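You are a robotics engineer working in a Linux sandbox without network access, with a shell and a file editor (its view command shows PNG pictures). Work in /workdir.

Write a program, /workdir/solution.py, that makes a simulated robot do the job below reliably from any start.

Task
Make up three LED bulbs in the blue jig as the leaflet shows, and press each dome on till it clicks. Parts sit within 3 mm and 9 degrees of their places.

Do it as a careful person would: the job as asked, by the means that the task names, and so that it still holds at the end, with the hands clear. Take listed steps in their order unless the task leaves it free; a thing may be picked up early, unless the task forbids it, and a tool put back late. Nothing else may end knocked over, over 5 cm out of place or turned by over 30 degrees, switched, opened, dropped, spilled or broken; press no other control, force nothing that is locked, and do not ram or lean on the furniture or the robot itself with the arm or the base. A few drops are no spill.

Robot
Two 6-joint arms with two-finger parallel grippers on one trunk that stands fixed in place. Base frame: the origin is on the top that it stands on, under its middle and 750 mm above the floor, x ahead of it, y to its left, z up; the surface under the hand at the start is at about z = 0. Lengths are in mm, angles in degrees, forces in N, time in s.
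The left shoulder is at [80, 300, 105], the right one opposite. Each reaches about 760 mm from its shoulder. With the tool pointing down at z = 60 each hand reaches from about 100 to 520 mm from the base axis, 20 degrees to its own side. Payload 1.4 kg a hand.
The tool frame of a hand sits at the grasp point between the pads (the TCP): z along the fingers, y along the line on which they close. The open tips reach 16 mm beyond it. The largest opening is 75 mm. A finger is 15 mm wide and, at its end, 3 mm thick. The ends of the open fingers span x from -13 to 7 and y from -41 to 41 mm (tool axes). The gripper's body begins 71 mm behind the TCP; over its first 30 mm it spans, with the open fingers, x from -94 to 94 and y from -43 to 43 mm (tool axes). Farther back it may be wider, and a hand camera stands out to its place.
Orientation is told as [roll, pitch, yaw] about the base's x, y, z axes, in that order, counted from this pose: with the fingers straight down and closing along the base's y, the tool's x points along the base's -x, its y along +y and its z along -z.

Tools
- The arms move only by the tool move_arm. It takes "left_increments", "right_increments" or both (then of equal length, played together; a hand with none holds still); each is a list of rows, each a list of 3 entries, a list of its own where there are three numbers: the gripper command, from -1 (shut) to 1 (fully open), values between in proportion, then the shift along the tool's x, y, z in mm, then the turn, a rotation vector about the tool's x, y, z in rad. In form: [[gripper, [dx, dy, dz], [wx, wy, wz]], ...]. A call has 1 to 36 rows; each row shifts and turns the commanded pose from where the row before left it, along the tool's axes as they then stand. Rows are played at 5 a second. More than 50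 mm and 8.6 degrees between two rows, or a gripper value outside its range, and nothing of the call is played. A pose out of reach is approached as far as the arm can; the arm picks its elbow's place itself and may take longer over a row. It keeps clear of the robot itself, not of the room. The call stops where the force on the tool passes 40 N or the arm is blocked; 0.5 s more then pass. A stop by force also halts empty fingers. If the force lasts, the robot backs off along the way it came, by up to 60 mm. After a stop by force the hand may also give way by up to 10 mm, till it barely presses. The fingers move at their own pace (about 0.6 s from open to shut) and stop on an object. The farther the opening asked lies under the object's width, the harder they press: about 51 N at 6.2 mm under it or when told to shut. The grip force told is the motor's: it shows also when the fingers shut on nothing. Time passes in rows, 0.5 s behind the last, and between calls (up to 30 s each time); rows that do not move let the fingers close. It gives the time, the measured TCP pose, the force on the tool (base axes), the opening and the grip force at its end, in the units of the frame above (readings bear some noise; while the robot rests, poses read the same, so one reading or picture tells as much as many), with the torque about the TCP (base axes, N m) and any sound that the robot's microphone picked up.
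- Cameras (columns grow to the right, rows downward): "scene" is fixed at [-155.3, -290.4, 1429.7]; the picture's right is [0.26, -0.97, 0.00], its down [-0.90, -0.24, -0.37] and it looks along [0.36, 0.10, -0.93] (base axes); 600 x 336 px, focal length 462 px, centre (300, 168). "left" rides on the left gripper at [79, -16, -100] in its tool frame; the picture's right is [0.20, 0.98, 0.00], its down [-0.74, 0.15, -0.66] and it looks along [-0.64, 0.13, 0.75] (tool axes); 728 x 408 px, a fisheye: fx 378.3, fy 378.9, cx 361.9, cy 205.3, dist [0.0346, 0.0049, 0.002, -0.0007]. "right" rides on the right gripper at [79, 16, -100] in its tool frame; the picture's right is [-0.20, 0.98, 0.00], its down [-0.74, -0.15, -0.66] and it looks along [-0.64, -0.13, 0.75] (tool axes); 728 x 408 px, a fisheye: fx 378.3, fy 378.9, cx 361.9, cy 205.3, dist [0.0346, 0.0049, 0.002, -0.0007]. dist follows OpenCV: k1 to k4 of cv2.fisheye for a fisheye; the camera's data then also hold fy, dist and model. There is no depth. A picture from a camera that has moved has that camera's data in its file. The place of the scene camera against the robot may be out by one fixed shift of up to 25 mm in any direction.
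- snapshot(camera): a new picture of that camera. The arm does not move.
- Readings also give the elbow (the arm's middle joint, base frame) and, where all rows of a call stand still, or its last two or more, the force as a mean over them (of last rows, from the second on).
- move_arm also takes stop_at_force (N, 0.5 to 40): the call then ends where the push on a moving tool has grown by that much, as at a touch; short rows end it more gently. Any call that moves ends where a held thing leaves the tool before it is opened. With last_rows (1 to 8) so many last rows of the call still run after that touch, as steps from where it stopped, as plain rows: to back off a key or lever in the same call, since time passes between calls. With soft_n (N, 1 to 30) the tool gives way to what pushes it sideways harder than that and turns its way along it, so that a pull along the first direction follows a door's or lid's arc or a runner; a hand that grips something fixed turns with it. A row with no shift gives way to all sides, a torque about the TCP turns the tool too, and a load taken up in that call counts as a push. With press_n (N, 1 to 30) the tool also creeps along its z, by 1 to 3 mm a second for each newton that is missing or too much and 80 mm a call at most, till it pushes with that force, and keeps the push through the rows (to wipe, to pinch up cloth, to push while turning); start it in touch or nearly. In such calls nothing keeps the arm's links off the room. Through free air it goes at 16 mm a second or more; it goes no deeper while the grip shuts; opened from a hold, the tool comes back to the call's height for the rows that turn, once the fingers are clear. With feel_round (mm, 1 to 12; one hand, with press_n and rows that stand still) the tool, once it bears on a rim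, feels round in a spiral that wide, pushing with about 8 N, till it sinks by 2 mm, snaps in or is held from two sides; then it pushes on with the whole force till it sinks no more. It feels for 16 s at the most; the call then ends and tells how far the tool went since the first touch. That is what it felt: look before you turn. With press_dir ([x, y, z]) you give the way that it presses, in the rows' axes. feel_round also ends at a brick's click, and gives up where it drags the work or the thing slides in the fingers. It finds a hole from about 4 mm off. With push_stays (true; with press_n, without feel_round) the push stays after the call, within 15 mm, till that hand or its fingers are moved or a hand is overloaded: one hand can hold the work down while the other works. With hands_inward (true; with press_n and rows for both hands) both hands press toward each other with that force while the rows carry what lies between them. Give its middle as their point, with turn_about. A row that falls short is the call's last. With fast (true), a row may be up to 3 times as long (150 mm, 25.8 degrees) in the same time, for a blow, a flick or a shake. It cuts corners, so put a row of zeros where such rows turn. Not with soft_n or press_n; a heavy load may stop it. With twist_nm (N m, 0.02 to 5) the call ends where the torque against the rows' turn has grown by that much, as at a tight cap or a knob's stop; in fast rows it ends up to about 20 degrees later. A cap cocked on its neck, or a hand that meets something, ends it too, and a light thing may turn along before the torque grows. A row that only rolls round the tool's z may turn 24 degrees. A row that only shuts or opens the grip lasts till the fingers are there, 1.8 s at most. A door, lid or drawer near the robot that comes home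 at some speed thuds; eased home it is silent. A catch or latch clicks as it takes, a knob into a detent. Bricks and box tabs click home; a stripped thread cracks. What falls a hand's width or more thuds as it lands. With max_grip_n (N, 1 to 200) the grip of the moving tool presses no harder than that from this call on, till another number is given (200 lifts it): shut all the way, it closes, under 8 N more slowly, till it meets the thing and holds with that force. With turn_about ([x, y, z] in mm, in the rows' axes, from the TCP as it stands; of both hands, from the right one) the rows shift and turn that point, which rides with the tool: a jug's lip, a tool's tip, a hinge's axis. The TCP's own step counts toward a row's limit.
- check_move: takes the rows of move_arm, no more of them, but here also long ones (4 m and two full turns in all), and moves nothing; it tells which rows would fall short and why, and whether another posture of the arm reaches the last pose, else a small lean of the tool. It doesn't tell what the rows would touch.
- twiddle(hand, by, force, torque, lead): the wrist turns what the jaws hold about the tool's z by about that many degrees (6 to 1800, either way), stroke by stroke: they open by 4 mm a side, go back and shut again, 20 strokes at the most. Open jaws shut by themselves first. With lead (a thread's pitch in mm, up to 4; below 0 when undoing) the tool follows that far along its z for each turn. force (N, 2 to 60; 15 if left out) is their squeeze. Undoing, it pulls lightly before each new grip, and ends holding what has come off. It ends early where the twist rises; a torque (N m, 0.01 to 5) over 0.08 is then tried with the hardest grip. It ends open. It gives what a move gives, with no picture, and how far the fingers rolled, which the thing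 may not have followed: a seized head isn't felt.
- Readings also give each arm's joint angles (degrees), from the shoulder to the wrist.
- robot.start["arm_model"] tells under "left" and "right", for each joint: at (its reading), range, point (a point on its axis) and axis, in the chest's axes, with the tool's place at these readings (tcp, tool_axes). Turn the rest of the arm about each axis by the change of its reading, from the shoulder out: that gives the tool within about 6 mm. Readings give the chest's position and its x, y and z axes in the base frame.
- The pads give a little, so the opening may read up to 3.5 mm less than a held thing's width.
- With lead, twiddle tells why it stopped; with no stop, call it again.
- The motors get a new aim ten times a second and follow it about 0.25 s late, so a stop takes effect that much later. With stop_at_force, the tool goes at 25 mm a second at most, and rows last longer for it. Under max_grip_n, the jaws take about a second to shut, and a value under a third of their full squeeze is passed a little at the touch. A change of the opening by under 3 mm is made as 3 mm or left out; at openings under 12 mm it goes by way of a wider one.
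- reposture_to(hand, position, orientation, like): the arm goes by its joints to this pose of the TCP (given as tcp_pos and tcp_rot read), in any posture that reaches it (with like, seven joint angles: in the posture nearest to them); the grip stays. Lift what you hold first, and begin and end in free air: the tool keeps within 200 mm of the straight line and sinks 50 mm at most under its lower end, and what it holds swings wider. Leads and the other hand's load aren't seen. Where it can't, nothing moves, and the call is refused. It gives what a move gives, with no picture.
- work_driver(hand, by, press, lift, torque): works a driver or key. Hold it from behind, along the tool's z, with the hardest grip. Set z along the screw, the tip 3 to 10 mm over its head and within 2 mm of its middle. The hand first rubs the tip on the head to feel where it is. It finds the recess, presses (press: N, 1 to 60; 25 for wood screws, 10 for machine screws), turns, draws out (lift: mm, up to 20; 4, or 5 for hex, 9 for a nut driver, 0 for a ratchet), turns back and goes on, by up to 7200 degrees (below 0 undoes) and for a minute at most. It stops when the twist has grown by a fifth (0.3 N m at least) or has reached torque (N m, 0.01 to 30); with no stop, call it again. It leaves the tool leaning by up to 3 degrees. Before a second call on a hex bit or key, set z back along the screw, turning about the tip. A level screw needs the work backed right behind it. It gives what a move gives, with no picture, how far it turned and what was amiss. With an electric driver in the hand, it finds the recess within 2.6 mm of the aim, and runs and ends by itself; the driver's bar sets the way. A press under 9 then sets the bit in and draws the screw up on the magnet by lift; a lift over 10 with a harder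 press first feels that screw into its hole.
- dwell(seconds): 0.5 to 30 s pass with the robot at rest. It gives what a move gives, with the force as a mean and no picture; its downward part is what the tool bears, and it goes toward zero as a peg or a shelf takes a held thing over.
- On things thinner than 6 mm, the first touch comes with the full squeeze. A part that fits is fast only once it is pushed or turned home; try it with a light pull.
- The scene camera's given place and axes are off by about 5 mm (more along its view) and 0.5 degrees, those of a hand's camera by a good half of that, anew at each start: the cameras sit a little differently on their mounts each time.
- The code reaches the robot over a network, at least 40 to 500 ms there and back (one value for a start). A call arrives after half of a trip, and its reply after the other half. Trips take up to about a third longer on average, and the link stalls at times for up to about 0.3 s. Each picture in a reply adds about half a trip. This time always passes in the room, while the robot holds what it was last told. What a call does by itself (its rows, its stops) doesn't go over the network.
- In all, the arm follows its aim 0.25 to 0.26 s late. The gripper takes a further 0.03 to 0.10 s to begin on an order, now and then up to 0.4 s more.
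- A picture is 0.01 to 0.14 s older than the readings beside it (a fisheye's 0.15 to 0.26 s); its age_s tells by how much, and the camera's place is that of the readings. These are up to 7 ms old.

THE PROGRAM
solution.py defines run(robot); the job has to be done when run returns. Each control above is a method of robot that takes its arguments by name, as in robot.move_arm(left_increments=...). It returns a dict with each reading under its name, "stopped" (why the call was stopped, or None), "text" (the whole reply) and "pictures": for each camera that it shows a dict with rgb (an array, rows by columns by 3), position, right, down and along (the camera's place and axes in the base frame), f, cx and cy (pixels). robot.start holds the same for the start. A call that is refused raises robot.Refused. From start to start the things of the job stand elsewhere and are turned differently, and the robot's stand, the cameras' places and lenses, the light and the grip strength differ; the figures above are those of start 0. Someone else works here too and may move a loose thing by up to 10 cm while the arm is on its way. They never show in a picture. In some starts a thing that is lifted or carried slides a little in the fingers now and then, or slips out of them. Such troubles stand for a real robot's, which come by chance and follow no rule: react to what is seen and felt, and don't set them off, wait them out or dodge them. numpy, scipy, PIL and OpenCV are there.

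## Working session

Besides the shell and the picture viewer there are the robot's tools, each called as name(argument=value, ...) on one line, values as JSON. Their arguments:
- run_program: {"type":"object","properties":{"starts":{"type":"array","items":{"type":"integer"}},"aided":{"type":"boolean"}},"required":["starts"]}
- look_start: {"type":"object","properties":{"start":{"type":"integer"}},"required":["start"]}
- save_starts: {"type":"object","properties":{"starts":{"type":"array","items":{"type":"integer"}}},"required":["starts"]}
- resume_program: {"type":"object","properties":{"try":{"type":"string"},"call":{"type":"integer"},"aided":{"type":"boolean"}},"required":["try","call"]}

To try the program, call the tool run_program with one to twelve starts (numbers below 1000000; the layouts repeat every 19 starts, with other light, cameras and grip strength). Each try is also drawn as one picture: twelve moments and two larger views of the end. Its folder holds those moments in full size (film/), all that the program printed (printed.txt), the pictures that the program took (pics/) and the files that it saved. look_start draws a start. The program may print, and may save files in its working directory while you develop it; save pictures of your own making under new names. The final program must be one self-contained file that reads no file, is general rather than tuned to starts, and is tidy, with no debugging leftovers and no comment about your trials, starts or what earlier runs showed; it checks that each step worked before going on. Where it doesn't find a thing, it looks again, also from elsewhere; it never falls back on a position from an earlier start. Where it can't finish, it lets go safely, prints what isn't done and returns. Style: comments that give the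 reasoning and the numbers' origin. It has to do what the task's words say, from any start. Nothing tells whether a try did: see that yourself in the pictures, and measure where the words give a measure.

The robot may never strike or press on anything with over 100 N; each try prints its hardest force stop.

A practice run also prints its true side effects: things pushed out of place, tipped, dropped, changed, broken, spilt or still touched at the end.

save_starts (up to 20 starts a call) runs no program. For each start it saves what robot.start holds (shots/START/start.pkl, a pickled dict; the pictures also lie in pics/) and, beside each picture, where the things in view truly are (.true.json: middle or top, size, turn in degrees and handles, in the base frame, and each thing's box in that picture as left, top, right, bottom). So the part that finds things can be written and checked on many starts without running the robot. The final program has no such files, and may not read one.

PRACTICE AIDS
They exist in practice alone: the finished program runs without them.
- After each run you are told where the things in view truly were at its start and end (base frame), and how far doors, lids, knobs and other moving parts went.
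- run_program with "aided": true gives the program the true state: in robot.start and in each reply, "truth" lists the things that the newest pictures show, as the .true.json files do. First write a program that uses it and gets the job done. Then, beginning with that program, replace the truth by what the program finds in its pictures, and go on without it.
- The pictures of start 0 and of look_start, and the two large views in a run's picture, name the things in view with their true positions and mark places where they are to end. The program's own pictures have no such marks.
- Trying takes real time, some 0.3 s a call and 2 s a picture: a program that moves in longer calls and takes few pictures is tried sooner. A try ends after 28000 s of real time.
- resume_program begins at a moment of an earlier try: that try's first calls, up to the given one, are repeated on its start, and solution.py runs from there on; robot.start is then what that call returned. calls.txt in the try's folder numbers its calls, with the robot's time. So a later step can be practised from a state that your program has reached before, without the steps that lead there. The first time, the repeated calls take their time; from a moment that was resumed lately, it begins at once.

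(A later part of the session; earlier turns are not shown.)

```bash
cd /workdir; wc -l runs/025_start0/log.txt; grep -v "  push\|inch\|held" runs/025_start0/log.txt | cut -c1-220 | head -250
```

```text
919 runs/025_start0/log.txt
[52 v24] calibrated [300 264 250 459 375 398 417 282 373 415 509 264 415 382 334 194 114 375 333 277 468 518 356 414   2] [ 1.75  0.55  0.15 -1.65 -3.24 -6.23 -0.16  3.19 -1.95  0.26 -1.11 -0.    0.3  -0.86 -4.18 -0.19 -
[52 v24] found [('ho', [484.0, 130.0, 45.0], 1, np.float64(0.93)), ('ho', [410.0, 233.0, 45.0], 1, np.float64(0.9)), ('ho', [212.0, 6.0, 45.0], 0, np.float64(0.82)), ('dr', [232.0, -110.0, 26.0], 2, np.float64(0.84)), ('
[52 v24] CHECKPOINT 52 cpu 23
[52 v24] pins -24.09 1.19
[52 v24] PLAN housing left 3.34 lean 30 h 56.0 [410.13 233.29  45.27] 0.85 -> [ 302.53 -104.12   40.  ] 0.0
[57 v25] take housing left 30 [410.13 233.29  45.27] 0.85 [-0.49  0.11  0.09  0.24  0.52  0.  ] 0.73
[59 v25] at [-0.09  0.13 -0.07  0.12  0.24 -0.32]
[61 v25] gap 54.1 55.6 [ 0.11  0.19 -0.07  0.16  0.23 -0.34] 32.6
[64 v26]   nest [0.05 0.11] [0.85] off [ 1.15  2.14 15.91] 3.52
[71 v27]   nest [-0.08  0.17] [0.85] off [ 0.22 -1.3   4.51] 0.29
[79 v27] peck 0 0 4.99
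[81 v28]   nest [-0.13 -0.05] [0.86] off [ 0.36 -1.02  3.37] 0.77
[89 v29]   nest [0.08 0.13] [0.79] off [ 0.64 -1.38  6.86] 0.7
[101 v29]   twist 6 [ 0.51 -0.69  4.4 ]
[102 v29] peck 0 0 4.24
[104 v30]   nest [-0.01 -0.16] [0.87] off [  0.41  -0.02 -13.12] 2.01
[111 v31]   nest [-0.04  0.16] [0.86] off [ 1.14 -2.67  6.59] 3.07
[114 v32]   nest [-0.05 -0.02] [0.83] off [ 0.3  -1.06  4.34] 0.53
[119 v33]   nest [ 0.08 -0.08] [0.86] off [-0.13 -0.22  3.25] 0.56
[124 v33]   twist 6 [ 0.7  -2.1  10.66]
[125 v33]   twist 12 [ 1.06 -1.99 11.32]
[126 v33]   twist 18 [ 1.11 -1.66 11.55]
[127 v33]   twist 24 [ 1.63 -1.69 11.2 ]
[128 v33]   twist 30 [ 1.33 -1.71 11.2 ]
[129 v33]   twist 18 [ 1.58 -1.45 11.35]
[130 v33]   twist 12 [ 1.37 -1.33 11.34]
[131 v33]   twist 6 [ 1.22 -2.03 11.12]
[132 v33]   twist 0 [ 1.27 -2.35  9.51]
[133 v33]   twist -6 [ 0.76 -1.67  5.9 ]
[134 v33] peck 0.8 0 5.94
[136 v34]   nest [ 0.05 -0.21] [0.85] off [-0.82  0.7  -0.7 ] 0.3
[143 v35]   nest [0.02 0.15] [0.83] off [ 0.88 -0.78  3.19] 0.28
[151 v36]   nest [-0.07 -0.08] [0.86] off [ 1.4  -1.56  7.09] 0.13
[153 v37]   nest [0.   0.17] [0.83] off [ 0.67 -0.59  4.74] 0.21
[157 v37]   twist 6 [ 0.75 -1.39 11.48]
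[158 v37]   twist 12 [ 1.4  -1.14 11.04]
[159 v37]   twist 18 [ 1.31 -1.03 10.98]
[160 v37]   twist 24 [ 1.23 -0.43 11.15]
[161 v37]   twist 30 [ 1.16 -0.46 11.11]
[162 v37]   twist 18 [ 0.9  -0.86 11.36]
[163 v37]   twist 12 [ 1.24 -0.36 11.86]
[164 v37]   twist 6 [ 0.82 -0.67 10.81]
[165 v37]   twist 0 [ 0.92 -0.43 10.46]
[166 v37] peck -0.8 0 9.99
[168 v38]   nest [ 0.02 -0.1 ] [0.83] off [-1.05  1.05  0.89] 0.37
[172 v39]   nest [0.04 0.07] [0.84] off [ 0.38 -0.94  4.38] 0.37
[183 v39]   twist 6 [ 0.77 -0.8  12.06]
[184 v39]   twist 12 [ 1.08 -1.18 11.02]
[185 v39]   twist 18 [ 1.78 -1.05 11.86]
[186 v39]   twist 24 [ 0.79 -0.9  12.28]
[187 v39]   twist 30 [ 0.49 -0.94 11.94]
[188 v39]   twist 18 [ 1.16 -1.41 11.35]
[189 v39]   twist 12 [ 1.27 -1.42 11.86]
[190 v39]   twist 6 [ 1.03 -1.43 11.9 ]
[191 v39]   twist 0 [ 1.27 -1.67 12.26]
[192 v39]   twist -6 [ 0.9  -1.6  11.74]
[193 v39]   twist -12 [ 0.4  -1.67 11.21]
[194 v39]   twist -18 [ 0.68 -1.87 12.12]
[195 v39]   twist -24 [ 0.23 -1.57 11.59]
[196 v39]   twist -30 [ 0.6  -1.95 12.15]
[196 v39] PRINT Trying again: the housing's pins did not find the slots
[210 v43] confirm housing 0.8 [412.05 233.57  45.36] 0.26
[210 v43] pins -23.94 0.31
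[210 v43] PLAN housing left 5.29 lean 30 h 56.0 [412.05 233.57  45.36] 0.26 -> [ 302.53 -104.12   40.  ] 0.0
[214 v44] take housing left 30 [412.05 233.57  45.36] 0.26 [-0.33  0.27 -0.33  0.03  0.36  0.  ] 0.81
[219 v44] at [ 0.21  0.9  -0.29 -0.17 -0.35  0.1 ]
[221 v44] gap 54.4 55.6 [ 0.62  0.79 -0.12 -0.2  -0.45  0.1 ] 30.4
[224 v45]   nest [-0.34  0.32] [0.88] off [-2.18  1.07 17.11] 3.89
[230 v46]   nest [-0.21  0.17] [0.8] off [ 1.25 -0.92  5.97] 0.64
[236 v47]   nest [-0.01 -0.07] [0.75] off [-0.18  0.06  4.02] 0.62
[243 v47] peck 0 0 -0.56
[248 v48] seated housing [ 0.46 -0.31 -0.18  0.16 -0.02 -0.  ] 0.78
[248 v48] CHECKPOINT 248 cpu 30
[248 v48] pins -60.01 1.03
[248 v48] pins -39.15 0.4
[248 v48] PLAN housing right 3.24 lean 20 h 56.0 [212.42   5.54  44.97] 0.03 -> [ 293.54 -294.     40.  ] 0.0
[253 v49] take housing right 20 [212.42   5.54  44.97] 0.03 [ 0.37  0.24 -0.42  0.19 -0.18 -0.  ] 0.79
[258 v49] at [ 0.83  0.05 -0.56 -0.02  0.06  0.03]
[260 v49] gap 54.4 55.6 [ 0.79 -0.   -0.8  -0.02  0.08  0.01] 30.3
[263 v50]   nest [-0.2   0.24] [0.86] off [-0.66  4.23 14.33] 8.12
[271 v51]   nest [ 0.06 -0.02] [0.86] off [-0.37 -0.5   4.95] 1.06
[275 v52]   nest [0.03 0.06] [0.88] off [1.11 0.46 6.59] 1.06
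[281 v52] peck 0 0 -1.09
[286 v53] seated housing [ 0.37  0.01 -0.55 -0.02  0.24  0.  ] 0.78
[286 v53] CHECKPOINT 286 cpu 32
[286 v53] pins -60.02 1.03
[286 v53] PLAN housing left 5.76 lean 30 h 56.0 [484.31 130.15  45.45] 1.45 -> [390.04 -53.25  12.  ] 0.0
[291 v54] take housing left 30 [484.31 130.15  45.45] 1.45 [-0.89  0.51  0.33 -0.17  1.03 -0.  ] 0.82
[293 v54] at [1.06 0.3  0.42 0.32 0.06 0.11]
[295 v54] gap 54.1 55.6 [1.25 0.19 0.69 0.29 0.03 0.14] 33.8
[312 v58] confirm housing 0.85 [388.28 -52.89  45.04] 0.73
[312 v58] CHECKPOINT 312 cpu 36
[312 v58] pins -75.27 0.37
[312 v58] PLAN housing right 1.33 lean 20 h 56.0 [388.28 -52.89  45.04] 0.73 -> [ 298.04 -199.07   40.  ] 0.0
[316 v59] take housing right 20 [388.28 -52.89  45.04] 0.73 [ 0.17  0.76 -0.64  0.63  0.19  0.  ] 0.81
[318 v59] at [ 0.1  -0.08  0.27 -0.11 -0.17 -0.08]
[320 v59] gap 54.1 55.6 [ 0.55  0.28  0.93 -0.06 -0.23 -0.08] 32.8
[323 v60]   nest [-0.23  0.11] [0.88] off [-4.75 -3.37  9.79] 7.38
[331 v61]   nest [0.03 0.  ] [0.91] off [0.42 1.57 3.78] 0.34
[338 v62]   nest [ 0.02 -0.09] [0.86] off [0.49 0.11 3.1 ] 0.6
[344 v62] peck 0 0 -1.31
[349 v63] seated housing [ 0.08  0.23 -0.4  -0.16  0.19 -0.  ] 0.83
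[349 v63] CHECKPOINT 349 cpu 37
[349 v63] PLAN driver board left 8.06 lean 30 h 18.0 [232.96 232.17  25.9 ] 0.95 -> [ 302.53 -104.12   80.  ] 0.0
[354 v64] take driver board left 30 [232.96 232.17  25.9 ] 0.95 [ 0.11 -0.28  0.05 -0.59  0.31  0.  ] 0.71
[356 v64] at [-0.94  0.47 -1.49 -0.3   0.59  0.56]
[358 v64] gap 8.8 9.6 [-1.39  0.33 -2.21 -0.23  0.88  0.57] 35.4
[361 v65]   nest [-0.06  0.17] [0.69] off [-1.11  1.12 17.12] 1.49
[363 v66]   nest [ 0.03 -0.03] [0.74] off [-0.01 -0.71  2.98] 0.55
[367 v67]   nest [0.02 0.08] [0.72] off [-0.18 -0.36  3.6 ] 0.52
[373 v67] peck 0 0 10.79
[375 v68]   nest [ 0.13 -0.46] [0.68] off [-2.2   3.46 -5.74] 0.74
[382 v69]   nest [0.04 0.02] [0.68] off [0.1  0.24 6.61] 1.06
[383 v69] peck 0 0 28.66
[385 v70]   nest [-0.06  0.09] [0.72] off [ 0.03 -0.24  4.72] 0.78
[386 v71]   nest [ 0.05 -0.04] [0.72] off [-0.07 -0.18  4.78] 0.82
[387 v71] peck 0.8 0 27.06
[389 v72]   nest [-0.08  0.02] [0.74] off [ 1.73 -1.81  3.12] 0.79
[396 v73]   nest [0.12 0.06] [0.7] off [-0.51 -0.08  4.91] 1.23
[398 v73] peck -0.8 0 23.46
[400 v74]   nest [-0.06 -0.13] [0.71] off [-0.51 -2.08  5.66] 0.4
[407 v75]   nest [0.11 0.05] [0.69] off [ 0.27 -0.4   4.1 ] 1.29
[412 v75] peck 0 0.8 18.68
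[414 v76]   nest [-0.12  0.02] [0.66] off [ 1.32 -0.31  4.16] 1.36
[422 v77]   nest [0.08 0.06] [0.73] off [-0.55  0.23  5.82] 0.57
[424 v77] peck 0 -0.8 22.34
[426 v78]   nest [ 0.01 -0.1 ] [0.71] off [-0.25 -0.69  4.28] 0.81
[430 v79]   nest [-0.1  -0.01] [0.74] off [-0.13  0.07  5.19] 0.56
[431 v79] peck 1.6 0 29.6
[433 v80]   nest [0.01 0.03] [0.74] off [ 2.8  -3.31  4.22] 0.54
[439 v81]   nest [0.05 0.07] [0.68] off [ 0.14 -0.48  4.92] 1.68
[442 v82]   nest [0.05 0.  ] [0.7] off [-0.34  0.46  3.18] 1.23
[444 v83]   nest [ 0.01 -0.05] [0.66] off [ 0.03 -0.31  5.26] 1.52
[448 v83] peck -1.6 0 16.64
[450 v84]   nest [-0.02  0.06] [0.66] off [-1.95  0.29  1.49] 1.34
[453 v85]   nest [-0.14 -0.07] [0.72] off [-0.56  0.01  4.67] 0.65
[454 v85] peck 1 1 26.66
[456 v86]   nest [ 0.12 -0.07] [0.71] off [ 4.35 -1.22  5.7 ] 0.6
[464 v87]   nest [-0.07  0.  ] [0.67] off [0.06 0.16 6.04] 0.53
[465 v87] peck -1 -1 26.98
[467 v88]   nest [0.06 0.04] [0.7] off [-0.91 -0.32  4.95] 0.74
[469 v89]   nest [ 0.   -0.02] [0.69] off [-1.1  -0.15  5.75] 0.56
[471 v89] peck 1 -1 28.04
[473 v90]   nest [-0.01 -0.01] [0.78] off [ 1.03 -4.01  7.52] 0.58
[480 v91]   nest [0.06 0.07] [0.67] off [ 0.36 -0.52  6.17] 0.5
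[490 v91] peck -1 1 11.92
[492 v92]   nest [-0.07  0.02] [0.72] off [-2.3   4.78  3.57] 0.64
[495 v93]   nest [ 0.05 -0.12] [0.74] off [-0.4   0.09  6.75] 0.47
[502 v93] peck 2.5 0 3.81
[504 v94]   nest [-0.72  0.76] [0.15] off [ 4.03 -4.99  4.76] 1.74
[510 v95]   nest [-0.43 -0.04] [0.13] off [-0.04  0.15  5.58] 1.25
[511 v95] peck -2.5 0 27.13
[512 v95] PRINT Trying again: the driver board did not go in
[524 v97] PRINT Trying again: no free way
[524 v97] PLAN driver board left 9.73 lean 30 h 18.0 [232.34 233.63  25.87] 0.49 -> [ 302.53 -104.12   80.  ] 0.0
[524 v97] PRINT Trying again: no free way
[525 v97] PLAN driver board left 15.72 lean 30 h 18.0 [232.34 233.63  25.87] 0.49 -> [ 302.53 -104.12   80.  ] 0.0
[525 v97] PRINT Trying again: no free way
[526 v97] PLAN driver board left 18.51 lean 20 h 18.0 [232.34 233.63  25.87] 0.49 -> [ 302.53 -104.12   80.  ] 0.0
[526 v97] PRINT Trying again: no free way
[527 v97] PLAN driver board left 21.96 lean 30 h 18.0 [232.34 233.63  25.87] 0.49 -> [ 302.53 -104.12   80.  ] 0.0
[531 v98] take driver board left 30 [232.34 233.63  25.87] 0.49 [-0.07  0.14  0.02 -0.11  0.02  0.  ] 0.72
[534 v98] at [-0.02  0.16 -0.32 -0.15 -0.16 -0.24]
[536 v98] gap 8.8 9.6 [-0.12  0.16 -0.36 -0.14 -0.12 -0.31] 32.7
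[539 v99]   nest [-0.67  1.59] [0.17] off [-0.93  0.2  19.76] 1.89
[548 v100]   nest [0.07 0.59] [0.12] off [ 0.63 -2.69  9.24] 0.82
[554 v101]   nest [-0.39  1.17] [0.15] off [ 0.47 -0.98  4.96] 1.16
[560 v102]   nest [-0.1   0.32] [0.12] off [-0.59 -0.48  3.  ] 0.87
[564 v102] peck 0 0 27.11
[566 v103]   nest [-0.45 -0.13] [0.15] off [-0.35 -0.47  1.9 ] 1.22
[570 v104]   nest [-0.2  -0.03] [0.16] off [ 0.34 -1.06  5.03] 2.13
[579 v105]   nest [0.18 0.  ] [0.2] off [ 1.38 -2.97  7.29] 0.85
[587 v106]   nest [0.3  0.08] [0.2] off [ 0.17 -1.5   6.66] 1.74
[594 v106] peck 0 0 31.4
[596 v107]   nest [-0.13 -0.06] [0.14] off [ 1.31 -2.83  5.55] 3.62
[600 v108]   nest [ 0.04 -0.02] [0.27] off [ 0.21 -0.68  6.78] 1.01
[602 v108] peck 0.8 0 31.04
[604 v109]   nest [0.18 0.16] [0.17] off [ 1.82 -5.6   5.48] 1.46
[607 v110]   nest [0.1  0.16] [0.21] off [ 0.21 -0.24  5.47] 1.87
[614 v111]   nest [0.19 0.42] [0.26] off [ 0.19 -0.02  3.68] 0.32
[615 v111] peck -0.8 0 28.62
[617 v112]   nest [-0.22 -0.73] [0.23] off [-0.19 -0.14  3.09] 0.34
[618 v113]   nest [-0.22 -0.34] [0.24] off [-0.02  0.25  3.17] 0.43
[623 v113] peck 0 0.8 11.48
[625 v114]   nest [ 1.27 -3.32] [0.68] off [-1.12  2.65  3.2 ] 0.24
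[631 v115]   nest [ 0.1  -0.17] [0.73] off [-0.35 -0.52  5.07] 0.59
[641 v115] peck 0 -0.8 0.27
[646 v116] seated driver board [ 0.66 -0.21  0.57  0.09 -0.66 -0.  ] 0.37
[646 v116] CHECKPOINT 646 cpu 52
[646 v116] PLAN driver board right 9.47 lean 30 h 18.0 [ 232.01 -110.28   26.  ] 1.83 -> [ 293.54 -294.     80.  ] 0.0
[651 v117] take driver board right 30 [ 232.01 -110.28   26.  ] 1.83 [ 0.44  0.12 -0.44 -1.4  -1.65 -0.04] 0.8
[654 v117] at [ 0.14  0.17 -0.08  0.17  0.2   0.17]
[656 v117] gap 8.8 9.6 [0.04 0.33 0.06 0.21 0.25 0.22] 35.5
[659 v118]   nest [ 0.15 -0.06] [0.75] off [ 0.26  0.84 12.51] 6.39
[665 v119]   nest [ 0.09 -0.08] [0.69] off [0.28 0.13 5.37] 0.62
[667 v120]   nest [-0.02 -0.12] [0.71] off [-0.89  0.15  4.31] 0.75
[671 v121]   nest [0.05 0.08] [0.7] off [0.4  0.19 5.44] 0.61
[679 v121] peck 0 0 -0.49
[684 v122] seated driver board [-0.03 -0.06 -0.21  0.1   0.25  0.  ] 0.0
[684 v122] CHECKPOINT 684 cpu 55
[684 v122] PLAN driver board right 2.79 lean 30 h 18.0 [479.83  13.83  25.5 ] 1.21 -> [ 298.04 -199.07   80.  ] 0.0
[688 v123] take driver board right 30 [479.83  13.83  25.5 ] 1.21 [ 0.6   0.52 -0.3   1.01 -1.58  0.03] 0.7
[691 v123] at [-0.24  0.5  -0.09  0.04  0.22 -0.01]
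[693 v123] gap 8.8 9.6 [ 0.06  0.7   0.54  0.09  0.14 -0.02] 32.5
[696 v124]   nest [ 0.03 -0.28] [0.73] off [-2.97 -1.92 12.37] 8.32
[705 v125]   nest [-0.09 -0.16] [0.71] off [0.25 0.77 5.94] 0.52
[717 v125] peck 0 0 0.16
[722 v126] seated driver board [ 0.63  0.02  0.33  0.19 -0.51  0.  ] 0.34
[722 v126] CHECKPOINT 722 cpu 56
[722 v126] PLAN lamp plate right 1.25 lean 10 h 9.3 [ 271.06 -558.49   25.94] 0.6 -> [ 293.54 -294.     93.  ] 0.0
[726 v127] take lamp plate right 10 [ 271.06 -558.49   25.94] 0.6 [ 0.1  -0.07 -0.16  0.58 -0.1   0.  ] 0.76
[729 v127] at [-0.21 -0.24 -0.82 -0.32  0.02 -0.48]
[731 v127] gap 17.0 18.0 [-0.05 -0.21 -1.14 -0.36 -0.07 -0.43] 23.5
[734 v128]   nest [ 0.19 -0.04] [0.73] off [-3.4  -0.45 13.74] 6.87
[738 v129]   nest [-0.22 -0.02] [0.79] off [-0.55  0.06  3.49] 0.55
[749 v129] peck 0 0 -0.38
[754 v130] seated lamp plate [-0.18 -0.71 -0.75  0.15  0.17 -0.  ] 0.71
[754 v130] CHECKPOINT 754 cpu 57
[754 v130] PLAN lamp plate right 1.27 lean 10 h 9.3 [ 274.74 -483.56   25.8 ] 0.17 -> [ 302.53 -104.12   93.  ] 0.0
[758 v131] take lamp plate right 10 [ 274.74 -483.56   25.8 ] 0.17 [-0.06 -0.01  0.11 -0.08  0.05 -0.  ] 0.77
[763 v131] at [ 0.72 -0.72  1.7  -0.2  -0.5  -0.01]
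[765 v131] gap 17.0 18.0 [ 0.55 -0.6   1.55 -0.19 -0.48 -0.02] 23.0
[768 v132]   nest [0.07 0.53] [0.7] off [-1.93 -1.25 16.45] 4.32
[772 v133]   nest [ 0.12 -0.06] [0.73] off [0.1  0.31 5.25] 0.37
[777 v133] peck 0 0 -0.7
[782 v134] seated lamp plate [ 0.72 -1.23 -1.1   0.54  0.36  0.  ] 0.69
[782 v134] CHECKPOINT 782 cpu 58
[782 v134] PLAN lamp plate right 1.26 lean 10 h 9.3 [ 278.27 -408.48   25.84] 0.6 -> [ 298.04 -199.07   93.  ] 0.0
[786 v135] take lamp plate right 10 [ 278.27 -408.48   25.84] 0.6 [-0.06  0.05  0.05  0.27  0.16 -0.  ] 0.69
[790 v135] at [-0.54 -0.65  0.06 -0.18  0.02 -0.04]
[792 v135] gap 16.0 18.0 [-0.68 -0.48 -0.26 -0.12  0.06  0.01] 22.7
[795 v136]   nest [ 0.02 -0.65] [0.69] off [-0.8  -1.12 15.9 ] 6.38
[798 v137]   nest [0.1  0.07] [0.73] off [-0.12  0.37  3.84] 0.84
[803 v137] peck 0 0 2.21
[808 v138] seated lamp plate [ 0.3  -0.07 -0.33 -0.05  0.64 -0.  ] 0.67
[808 v138] CHECKPOINT 808 cpu 59
[808 v138] PLAN dome right 1.02 lean 20 h 16.0 [ 328.84 -639.97   35.84] 2.49 -> [ 293.54 -294.    100.  ] 0.0
[812 v139] take dome right 20 [ 328.84 -639.97   35.84] 2.49 [ 1.5  -0.89  1.2  -0.43  0.19 -0.02] 0.66
[815 v139] at [ 0.65 -0.25 -0.13  0.09  0.06  0.05]
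[817 v139] gap 55.1 56.4 [ 0.71 -0.09 -0.01  0.14  0.04  0.07] 40.3
[820 v140]   nest [ 0.73 -0.18] [0.67] off [-2.04 -0.22 10.8 ] 4.87
[823 v141]   nest [-0.38 -0.29] [0.59] off [0.28 0.53 2.75] 0.14
[831 v142]   nest [-0.2   0.05] [0.65] off [-0.85 -0.16  4.96] 0.54
[835 v142] peck 0 0 1.13
[836 v142]   press 5 [-0.39  0.54 -0.32  0.17  0.2   0.06] False
[837 v142]   press 8 [-0.62  0.78 -0.38  0.25  0.27  0.09] False
[838 v142]   press 11 [-1.11  1.   -1.08  0.33  0.41  0.04] False
[839 v142]   press 14 [-1.47  1.42 -1.75  0.46  0.53  0.15] False
[840 v142] KEY heard snap
[840 v142]   press 17 [-2.17  1.53 -3.05  0.53  0.85  0.15] True
```

```bash
cd /workdir; cat src/a_geometry.py src/b_camera.py
```

```text
from itertools import combinations, product

import cv2
import numpy as np
from scipy import ndimage

HANDS = ("left", "right")
EX, EY, EZ = np.eye(3)


# ---------------------------------------------------------------- geometry

def unit(v):
    v = np.asarray(v, float)
    return v / (np.linalg.norm(v, axis=-1, keepdims=True) + 1e-12)


def rotation(rotvec):
    return cv2.Rodrigues(np.asarray(rotvec, float))[0]


def rotvec(R):
    w = np.array([R[2, 1] - R[1, 2], R[0, 2] - R[2, 0], R[1, 0] - R[0, 1]]) / 2
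    s, c = np.linalg.norm(w), (np.trace(R) - 1) / 2
    return cv2.Rodrigues(R)[0].ravel() if s < 1e-6 and c < 0 else w * np.arctan2(s, c) / (s + 1e-15)


def turn(axis, degrees):
    return rotation(unit(axis) * np.radians(degrees))


def between(a, b):
    """The smallest rotation that takes direction a to direction b."""
    n = np.cross(a, b)
    if np.linalg.norm(n) < 1e-9:
        return np.eye(3) if np.dot(a, b) > 0 else turn(np.cross(a, [0.6, 0.8, 0.1]), 180)
    return rotation(unit(n) * np.arctan2(np.linalg.norm(n), np.dot(a, b)))


def angle(a, b):
    return float(np.degrees(np.arctan2(np.linalg.norm(np.cross(a, b)), np.dot(a, b))))


def bearing(v):
    return float(np.degrees(np.arctan2(v[1], v[0])))


def level(degrees):
    return np.array([np.cos(np.radians(degrees)), np.sin(np.radians(degrees)), 0.0])


def wrap(degrees, period=360.0):
    return (degrees + period / 2) % period - period / 2


def pose(R=None, p=(0, 0, 0)):
    T = np.eye(4)
    T[:3, :3] = np.eye(3) if R is None else R
    T[:3, 3] = p
    return T


def inverse(T):
    return pose(T[:3, :3].T, -T[:3, :3].T @ T[:3, 3])


def apply(T, points):
    return np.asarray(points, float) @ T[:3, :3].T + T[:3, 3]


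def shifted(T, by):
    return pose(T[:3, :3], T[:3, 3] + by)


def turned(T, R, about):
    return pose(R @ T[:3, :3], R @ (T[:3, 3] - about) + about)


def nudged(T, by):
    """T shifted by by[:3] (mm) and turned about its own origin by the rotation vector by[3:] (degrees)."""
    return pose(rotation(np.radians(by[3:])) @ T[:3, :3], T[:3, 3] + by[:3])


def nudge_from(A, B):
    return np.r_[B[:3, 3] - A[:3, 3], np.degrees(rotvec(B[:3, :3] @ A[:3, :3].T))]


def blend(A, B, t):
    return pose(A[:3, :3] @ rotation(t * rotvec(A[:3, :3].T @ B[:3, :3])), A[:3, 3] + t * (B[:3, 3] - A[:3, 3]))


def apart(A, B):
    """Distance (mm) and angle (degrees) between two poses."""
    return np.linalg.norm(A[:3, 3] - B[:3, 3]), np.degrees(np.linalg.norm(rotvec(A[:3, :3].T @ B[:3, :3])))


FINGERS_DOWN = np.diag([-1.0, 1.0, -1.0])


def tool_pose(p, heading, lean):
    """The tool at p, its camera looking toward `heading`, the fingers swung that way by `lean`."""
    return pose(turn(EZ, heading) @ turn(EY, -lean) @ FINGERS_DOWN, p)


# -------------------------------------------------------------- kinematics
# Lengths and ranges are those of robot.start["arm_model"], turned back to zero readings.

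JOINT_RANGE = np.array([[-148, 173], [-88, 118], [2, 175], [-88, 88], [2, 178], [-118, 118]], float)
INWARD = {"left": -1, "right": 1}
UPPER_ARM, FOREARM, ELBOW_KINK = 264.0, np.hypot(60, 245), np.arctan2(60, 245)
WRIST_LINK = 74.0
TCP_FROM_WRIST = np.array([44.0, 0.0, 166.3])


def arm_base(hand):
    return np.array([60.0, -300.0 * INWARD[hand], 105.0])


def links(hand, q):
    """Tool pose at the joint angles q, and the places of shoulder, elbow, forearm's end and wrist."""
    s = INWARD[hand]
    a, b, c, d, e, f = np.radians(q)
    out = np.array([np.cos(a), s * np.sin(a), 0.0])
    side = np.array([-out[1], out[0], 0.0])

    def along(t):
        return np.sin(t) * out + np.cos(t) * EZ

    shoulder = arm_base(hand) + 20 * out
    elbow = shoulder + UPPER_ARM * along(b)
    fore = elbow + FOREARM * along(b + c - ELBOW_KINK)
    wrist = fore + WRIST_LINK * along(b + c + d)
    z = np.sin(e) * along(b + c + d) + s * np.cos(e) * side
    x0 = along(b + c + d + np.pi / 2)
    x = np.cos(f) * x0 + s * np.sin(f) * np.cross(z, x0)
    R = np.array([x, np.cross(z, x), z]).T
    return pose(R, wrist + R @ TCP_FROM_WRIST), np.array([shoulder, elbow, fore, wrist])


def forward(hand, q):
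    return links(hand, q)[0]


def joints_for(hand, T):
    """Joint angles (elbow up) for a tool pose, whatever their ranges; None beyond the arm's length."""
    s = INWARD[hand]
    x, z = T[:3, 0], T[:3, 2]
    w = T[:3, 3] - T[:3, :3] @ TCP_FROM_WRIST - arm_base(hand)
    a = np.arctan2(w[1], w[0])
    out = np.array([np.cos(a), np.sin(a), 0.0])
    pitch = np.arctan2(z @ out, z[2]) % (2 * np.pi)
    e = np.arccos(np.clip(s * (z[1] * out[0] - z[0] * out[1]), -1, 1))
    r, h = w @ out - 20 - WRIST_LINK * np.sin(pitch), w[2] - WRIST_LINK * np.cos(pitch)
    cos = (r * r + h * h - UPPER_ARM ** 2 - FOREARM ** 2) / (2 * UPPER_ARM * FOREARM)
    if abs(cos) > 1:
        return None
    bend = np.arccos(cos)
    b = np.arctan2(r, h) - np.arctan2(FOREARM * np.sin(bend), UPPER_ARM + FOREARM * cos)
    c = bend + ELBOW_KINK
    x0 = np.cos(pitch) * out - np.sin(pitch) * EZ
    f = s * np.arctan2(-x0 @ T[:3, 1], x0 @ x)
    return np.degrees([s * a, b, c, pitch - b - c, e, f])


def joint_room(q):
    """Degrees left to the nearest joint stop."""
    return -99.0 if q is None else float(np.min(np.minimum(q - JOINT_RANGE[:, 0], JOINT_RANGE[:, 1] - q)))


def read_pose(reply, hand):
    roll, pitch, yaw = reply[hand + "_tcp_rot"]
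    return pose(turn(EZ, yaw) @ turn(EY, pitch) @ turn(EX, roll) @ FINGERS_DOWN, reply[hand + "_tcp_pos"])


# ----------------------------------------------------------------- cameras

BOARD_TOP = 12.0


# A finger in slices, from the tip back: z, the x of its two edges, and its thickness (tool axes, mm).
FINGER = np.array([[13.5, -3, 6.5, 2], [-8, -23, 8.5, 5], [-30, -45, 14, 10], [-42, -62, 17, 13], [-56, -92, 21, 17], [-68, -92, 21, 17]])


def finger_blocks(gap):
    """The fingers and their carriages as convex blocks of corners, in tool axes."""
    slices = [[[x, side * (gap / 2 + t), z] for x in (x0, x1) for t in (0, thick)] for side in (1, -1) for z, x0, x1, thick in FINGER]
    blocks = [np.array(slices[k] + slices[k + 1]) for k in range(len(slices) - 1) if k != len(FINGER) - 1]
    return blocks + [np.array([[x, y, z] for x in (-94, 0) for y in (-45, 45) for z in (-57, -80)])]


class Calibration:
    """How one arm truly stands against its readings: joint offsets, the foot's pose and the camera's seat."""

    # What is expected before any picture, and how far off that may be (degrees and mm, in the order of `values`).
    # The spreads are those stated for the robot; the feet lean back by most of a degree, as measured on the board.
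    EXPECTED = np.array([0, 0.4, 0.5, 0, 0, 0, 0, 0, -2, 0, -0.85, 0, 0, 0, 0, 0, 0, 0])
    SPREAD = np.array([1.5, 0.7, 0.7, 3, 3, 3, 1, 1.5, 2, 0.2, 0.4, 0.01, 2, 2, 4, 0.25, 0.25, 0.25])

    def __init__(self, hand, start):
        self.hand = hand
        self.given_mount = inverse(read_pose(start, hand)) @ camera_pose(start["pictures"][hand])
        self.set(self.EXPECTED.copy())

    def set(self, values):
        self.values = values
        self.foot = nudged(pose(p=arm_base(self.hand)), values[6:12]) @ pose(p=-arm_base(self.hand))
        self.mount = self.given_mount @ nudged(pose(), values[12:])

    def tool(self, q):
        return self.foot @ forward(self.hand, q + self.values[:6])

    def joints(self, T):
        q = joints_for(self.hand, inverse(self.foot) @ T)
        return None if q is None else q - self.values[:6]


def camera_pose(picture):
    u, _, vt = np.linalg.svd(np.array([picture["right"], picture["down"], picture["along"]], float).T)
    return pose(u @ vt, picture["position"])


class View:
    """A hand camera's picture with its fisheye model, placed by the arm's calibration and a nudge of its own."""

    def __init__(self, picture, calibration, q, gap):
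        self.rgb = np.asarray(picture["rgb"], np.uint8)
        self.hand, self.calibration, self.q, self.gap = calibration.hand, calibration, q, gap
        self.focal = np.array([picture["f"], picture["fy"]], float)
        self.centre = np.array([picture["cx"], picture["cy"]], float)
        self.dist = np.asarray(picture["dist"], float)
        self.nudge = np.zeros(6)
        self._steepness, self._edge_map, self._masks = None, None, {}
        self.place()

    def place(self):
        self.T = nudged(self.calibration.tool(self.q) @ self.calibration.mount, self.nudge)
        self.eye, self._hand = self.T[:3, 3], None

    def _stretch(self, t):
        k, t2 = self.dist, t * t
        return 1 + t2 * (k[0] + t2 * (k[1] + t2 * (k[2] + t2 * k[3])))

    def pixels(self, local):
        r = np.hypot(local[..., 0], local[..., 1]) + 1e-9
        t = np.minimum(np.arctan2(r, local[..., 2]), 1.5)
        return local[..., :2] * (t * self._stretch(t) / r)[..., None] * self.focal + self.centre

    def project(self, points):
        return self.pixels((points - self.eye) @ self.T[:3, :3])

    def local_rays(self, uv):
        m = (np.asarray(uv, float) - self.centre) / self.focal
        t = d = np.hypot(m[..., 0], m[..., 1]) + 1e-12
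        for _ in range(6):
            t = d / self._stretch(t)
        return np.concatenate([m * (np.sin(t) / d)[..., None], np.cos(t)[..., None]], -1)

    def rays(self, uv):
        return self.local_rays(uv) @ self.T[:3, :3].T

    def on_plane(self, uv, z):
        d = self.rays(uv)
        return self.eye + d * ((z - self.eye[2]) / np.minimum(d[..., 2], -1e-3))[..., None]

    def hand_mask(self):
        if self._hand is None:
            self._hand = np.zeros(self.rgb.shape[:2], np.uint8)
            for block in finger_blocks(self.gap):
                edges = np.linspace(block[:, None], block[None], 6).reshape(-1, 3)
                outline = cv2.convexHull(self.pixels(apply(inverse(self.calibration.mount), edges)).astype(np.int32))
                cv2.fillConvexPoly(self._hand, outline, 1)
            self._hand = cv2.dilate(self._hand, cv2.getStructuringElement(cv2.MORPH_ELLIPSE, (13, 13)))
        return self._hand

    def mask(self, colour):
        if colour not in self._masks:
            self._masks[colour] = colour(self.rgb).astype(np.uint8)
        return self._masks[colour]

    def steepness(self):
        """Per pixel: the two terms that give the squared colour slope in any direction, and the brightness around."""
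        if self._steepness is None:
            rgb = cv2.GaussianBlur(self.rgb.astype(np.float32), (0, 0), 0.7)
            # Hue counts for more than brightness, which shadows change too.
            tones = rgb @ np.float32([[0.33, 1.0, 0.5], [0.34, 0.0, -1.0], [0.33, -1.0, 0.5]])
            x, y = cv2.Sobel(tones, -1, 1, 0, scale=1 / 8), cv2.Sobel(tones, -1, 0, 1, scale=1 / 8)
            self._steepness = np.dstack([(x * x - y * y).sum(-1), (2 * x * y).sum(-1), cv2.blur(tones[..., 0], (7, 7))])
        return self._steepness

    def edge_map(self):
        """For eight directions across an edge: whether there is such an edge within four pixels, from 0 to 255."""
        if self._edge_map is None:
            a, b, light = cv2.split(self.steepness())
            layers = []
            for t in np.arange(8) * np.pi / 4:
                contrast = np.sqrt(np.maximum(a * np.cos(t) + b * np.sin(t) - 0.6 * np.hypot(a, b), 0) / 0.4)
                layer = np.clip(255 * (contrast / (0.05 * (40 + light)) - 0.4), 0, 255).astype(np.uint8)
                layers.append(cv2.dilate(layer, cv2.getStructuringElement(cv2.MORPH_ELLIPSE, (7, 7))))
            self._edge_map = np.array(layers)
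        return self._edge_map

    def shows(self, point, border=4):
        return bool(self.inside(self.project(point), border))

    def inside(self, uv, border=4):
        h, w = self.rgb.shape[:2]
        return (uv[..., 0] > border) & (uv[..., 0] < w - 1 - border) & (uv[..., 1] > border) & (uv[..., 1] < h - 1 - border)


def sample(image, uv):
    """Bilinear values of an image at pixel places of any shape; zero outside."""
    flat = np.asarray(uv, np.float32).reshape(-1, 2)
    count = len(flat)
    flat = np.vstack([flat, np.zeros((-count % 512 + 512, 2), np.float32)]).reshape(-1, 512, 2)
    values = cv2.remap(image, flat, None, cv2.INTER_LINEAR)
    return values.reshape((-1,) + image.shape[2:])[:count].reshape(uv.shape[:-1] + image.shape[2:])


def hsv(rgb):
    """Hue (degrees), saturation and value (0 to 1) of a lightly smoothed picture."""
    h, s, v = cv2.split(cv2.cvtColor(cv2.GaussianBlur(rgb.astype(np.float32) / 255, (0, 0), 1.0), cv2.COLOR_RGB2HSV))
    return h, s, v


def wood_mask(rgb):
    h, s, v = hsv(rgb)
    return (h > 15) & (h < 58) & (s > 0.24) & (v > 0.15)


def blue_mask(rgb):
    h, s, v = hsv(rgb)
    return (h > 190) & (h < 230) & (s > 0.24) & (v > 0.12)


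def green_mask(rgb):
    h, s, v = hsv(rgb)
    return (h > 100) & (h < 175) & (s > 0.3) & (v > 0.08)


def pale_mask(rgb):
    h, s, v = hsv(rgb)
    return (s < 0.27) & (v > 0.25)
```

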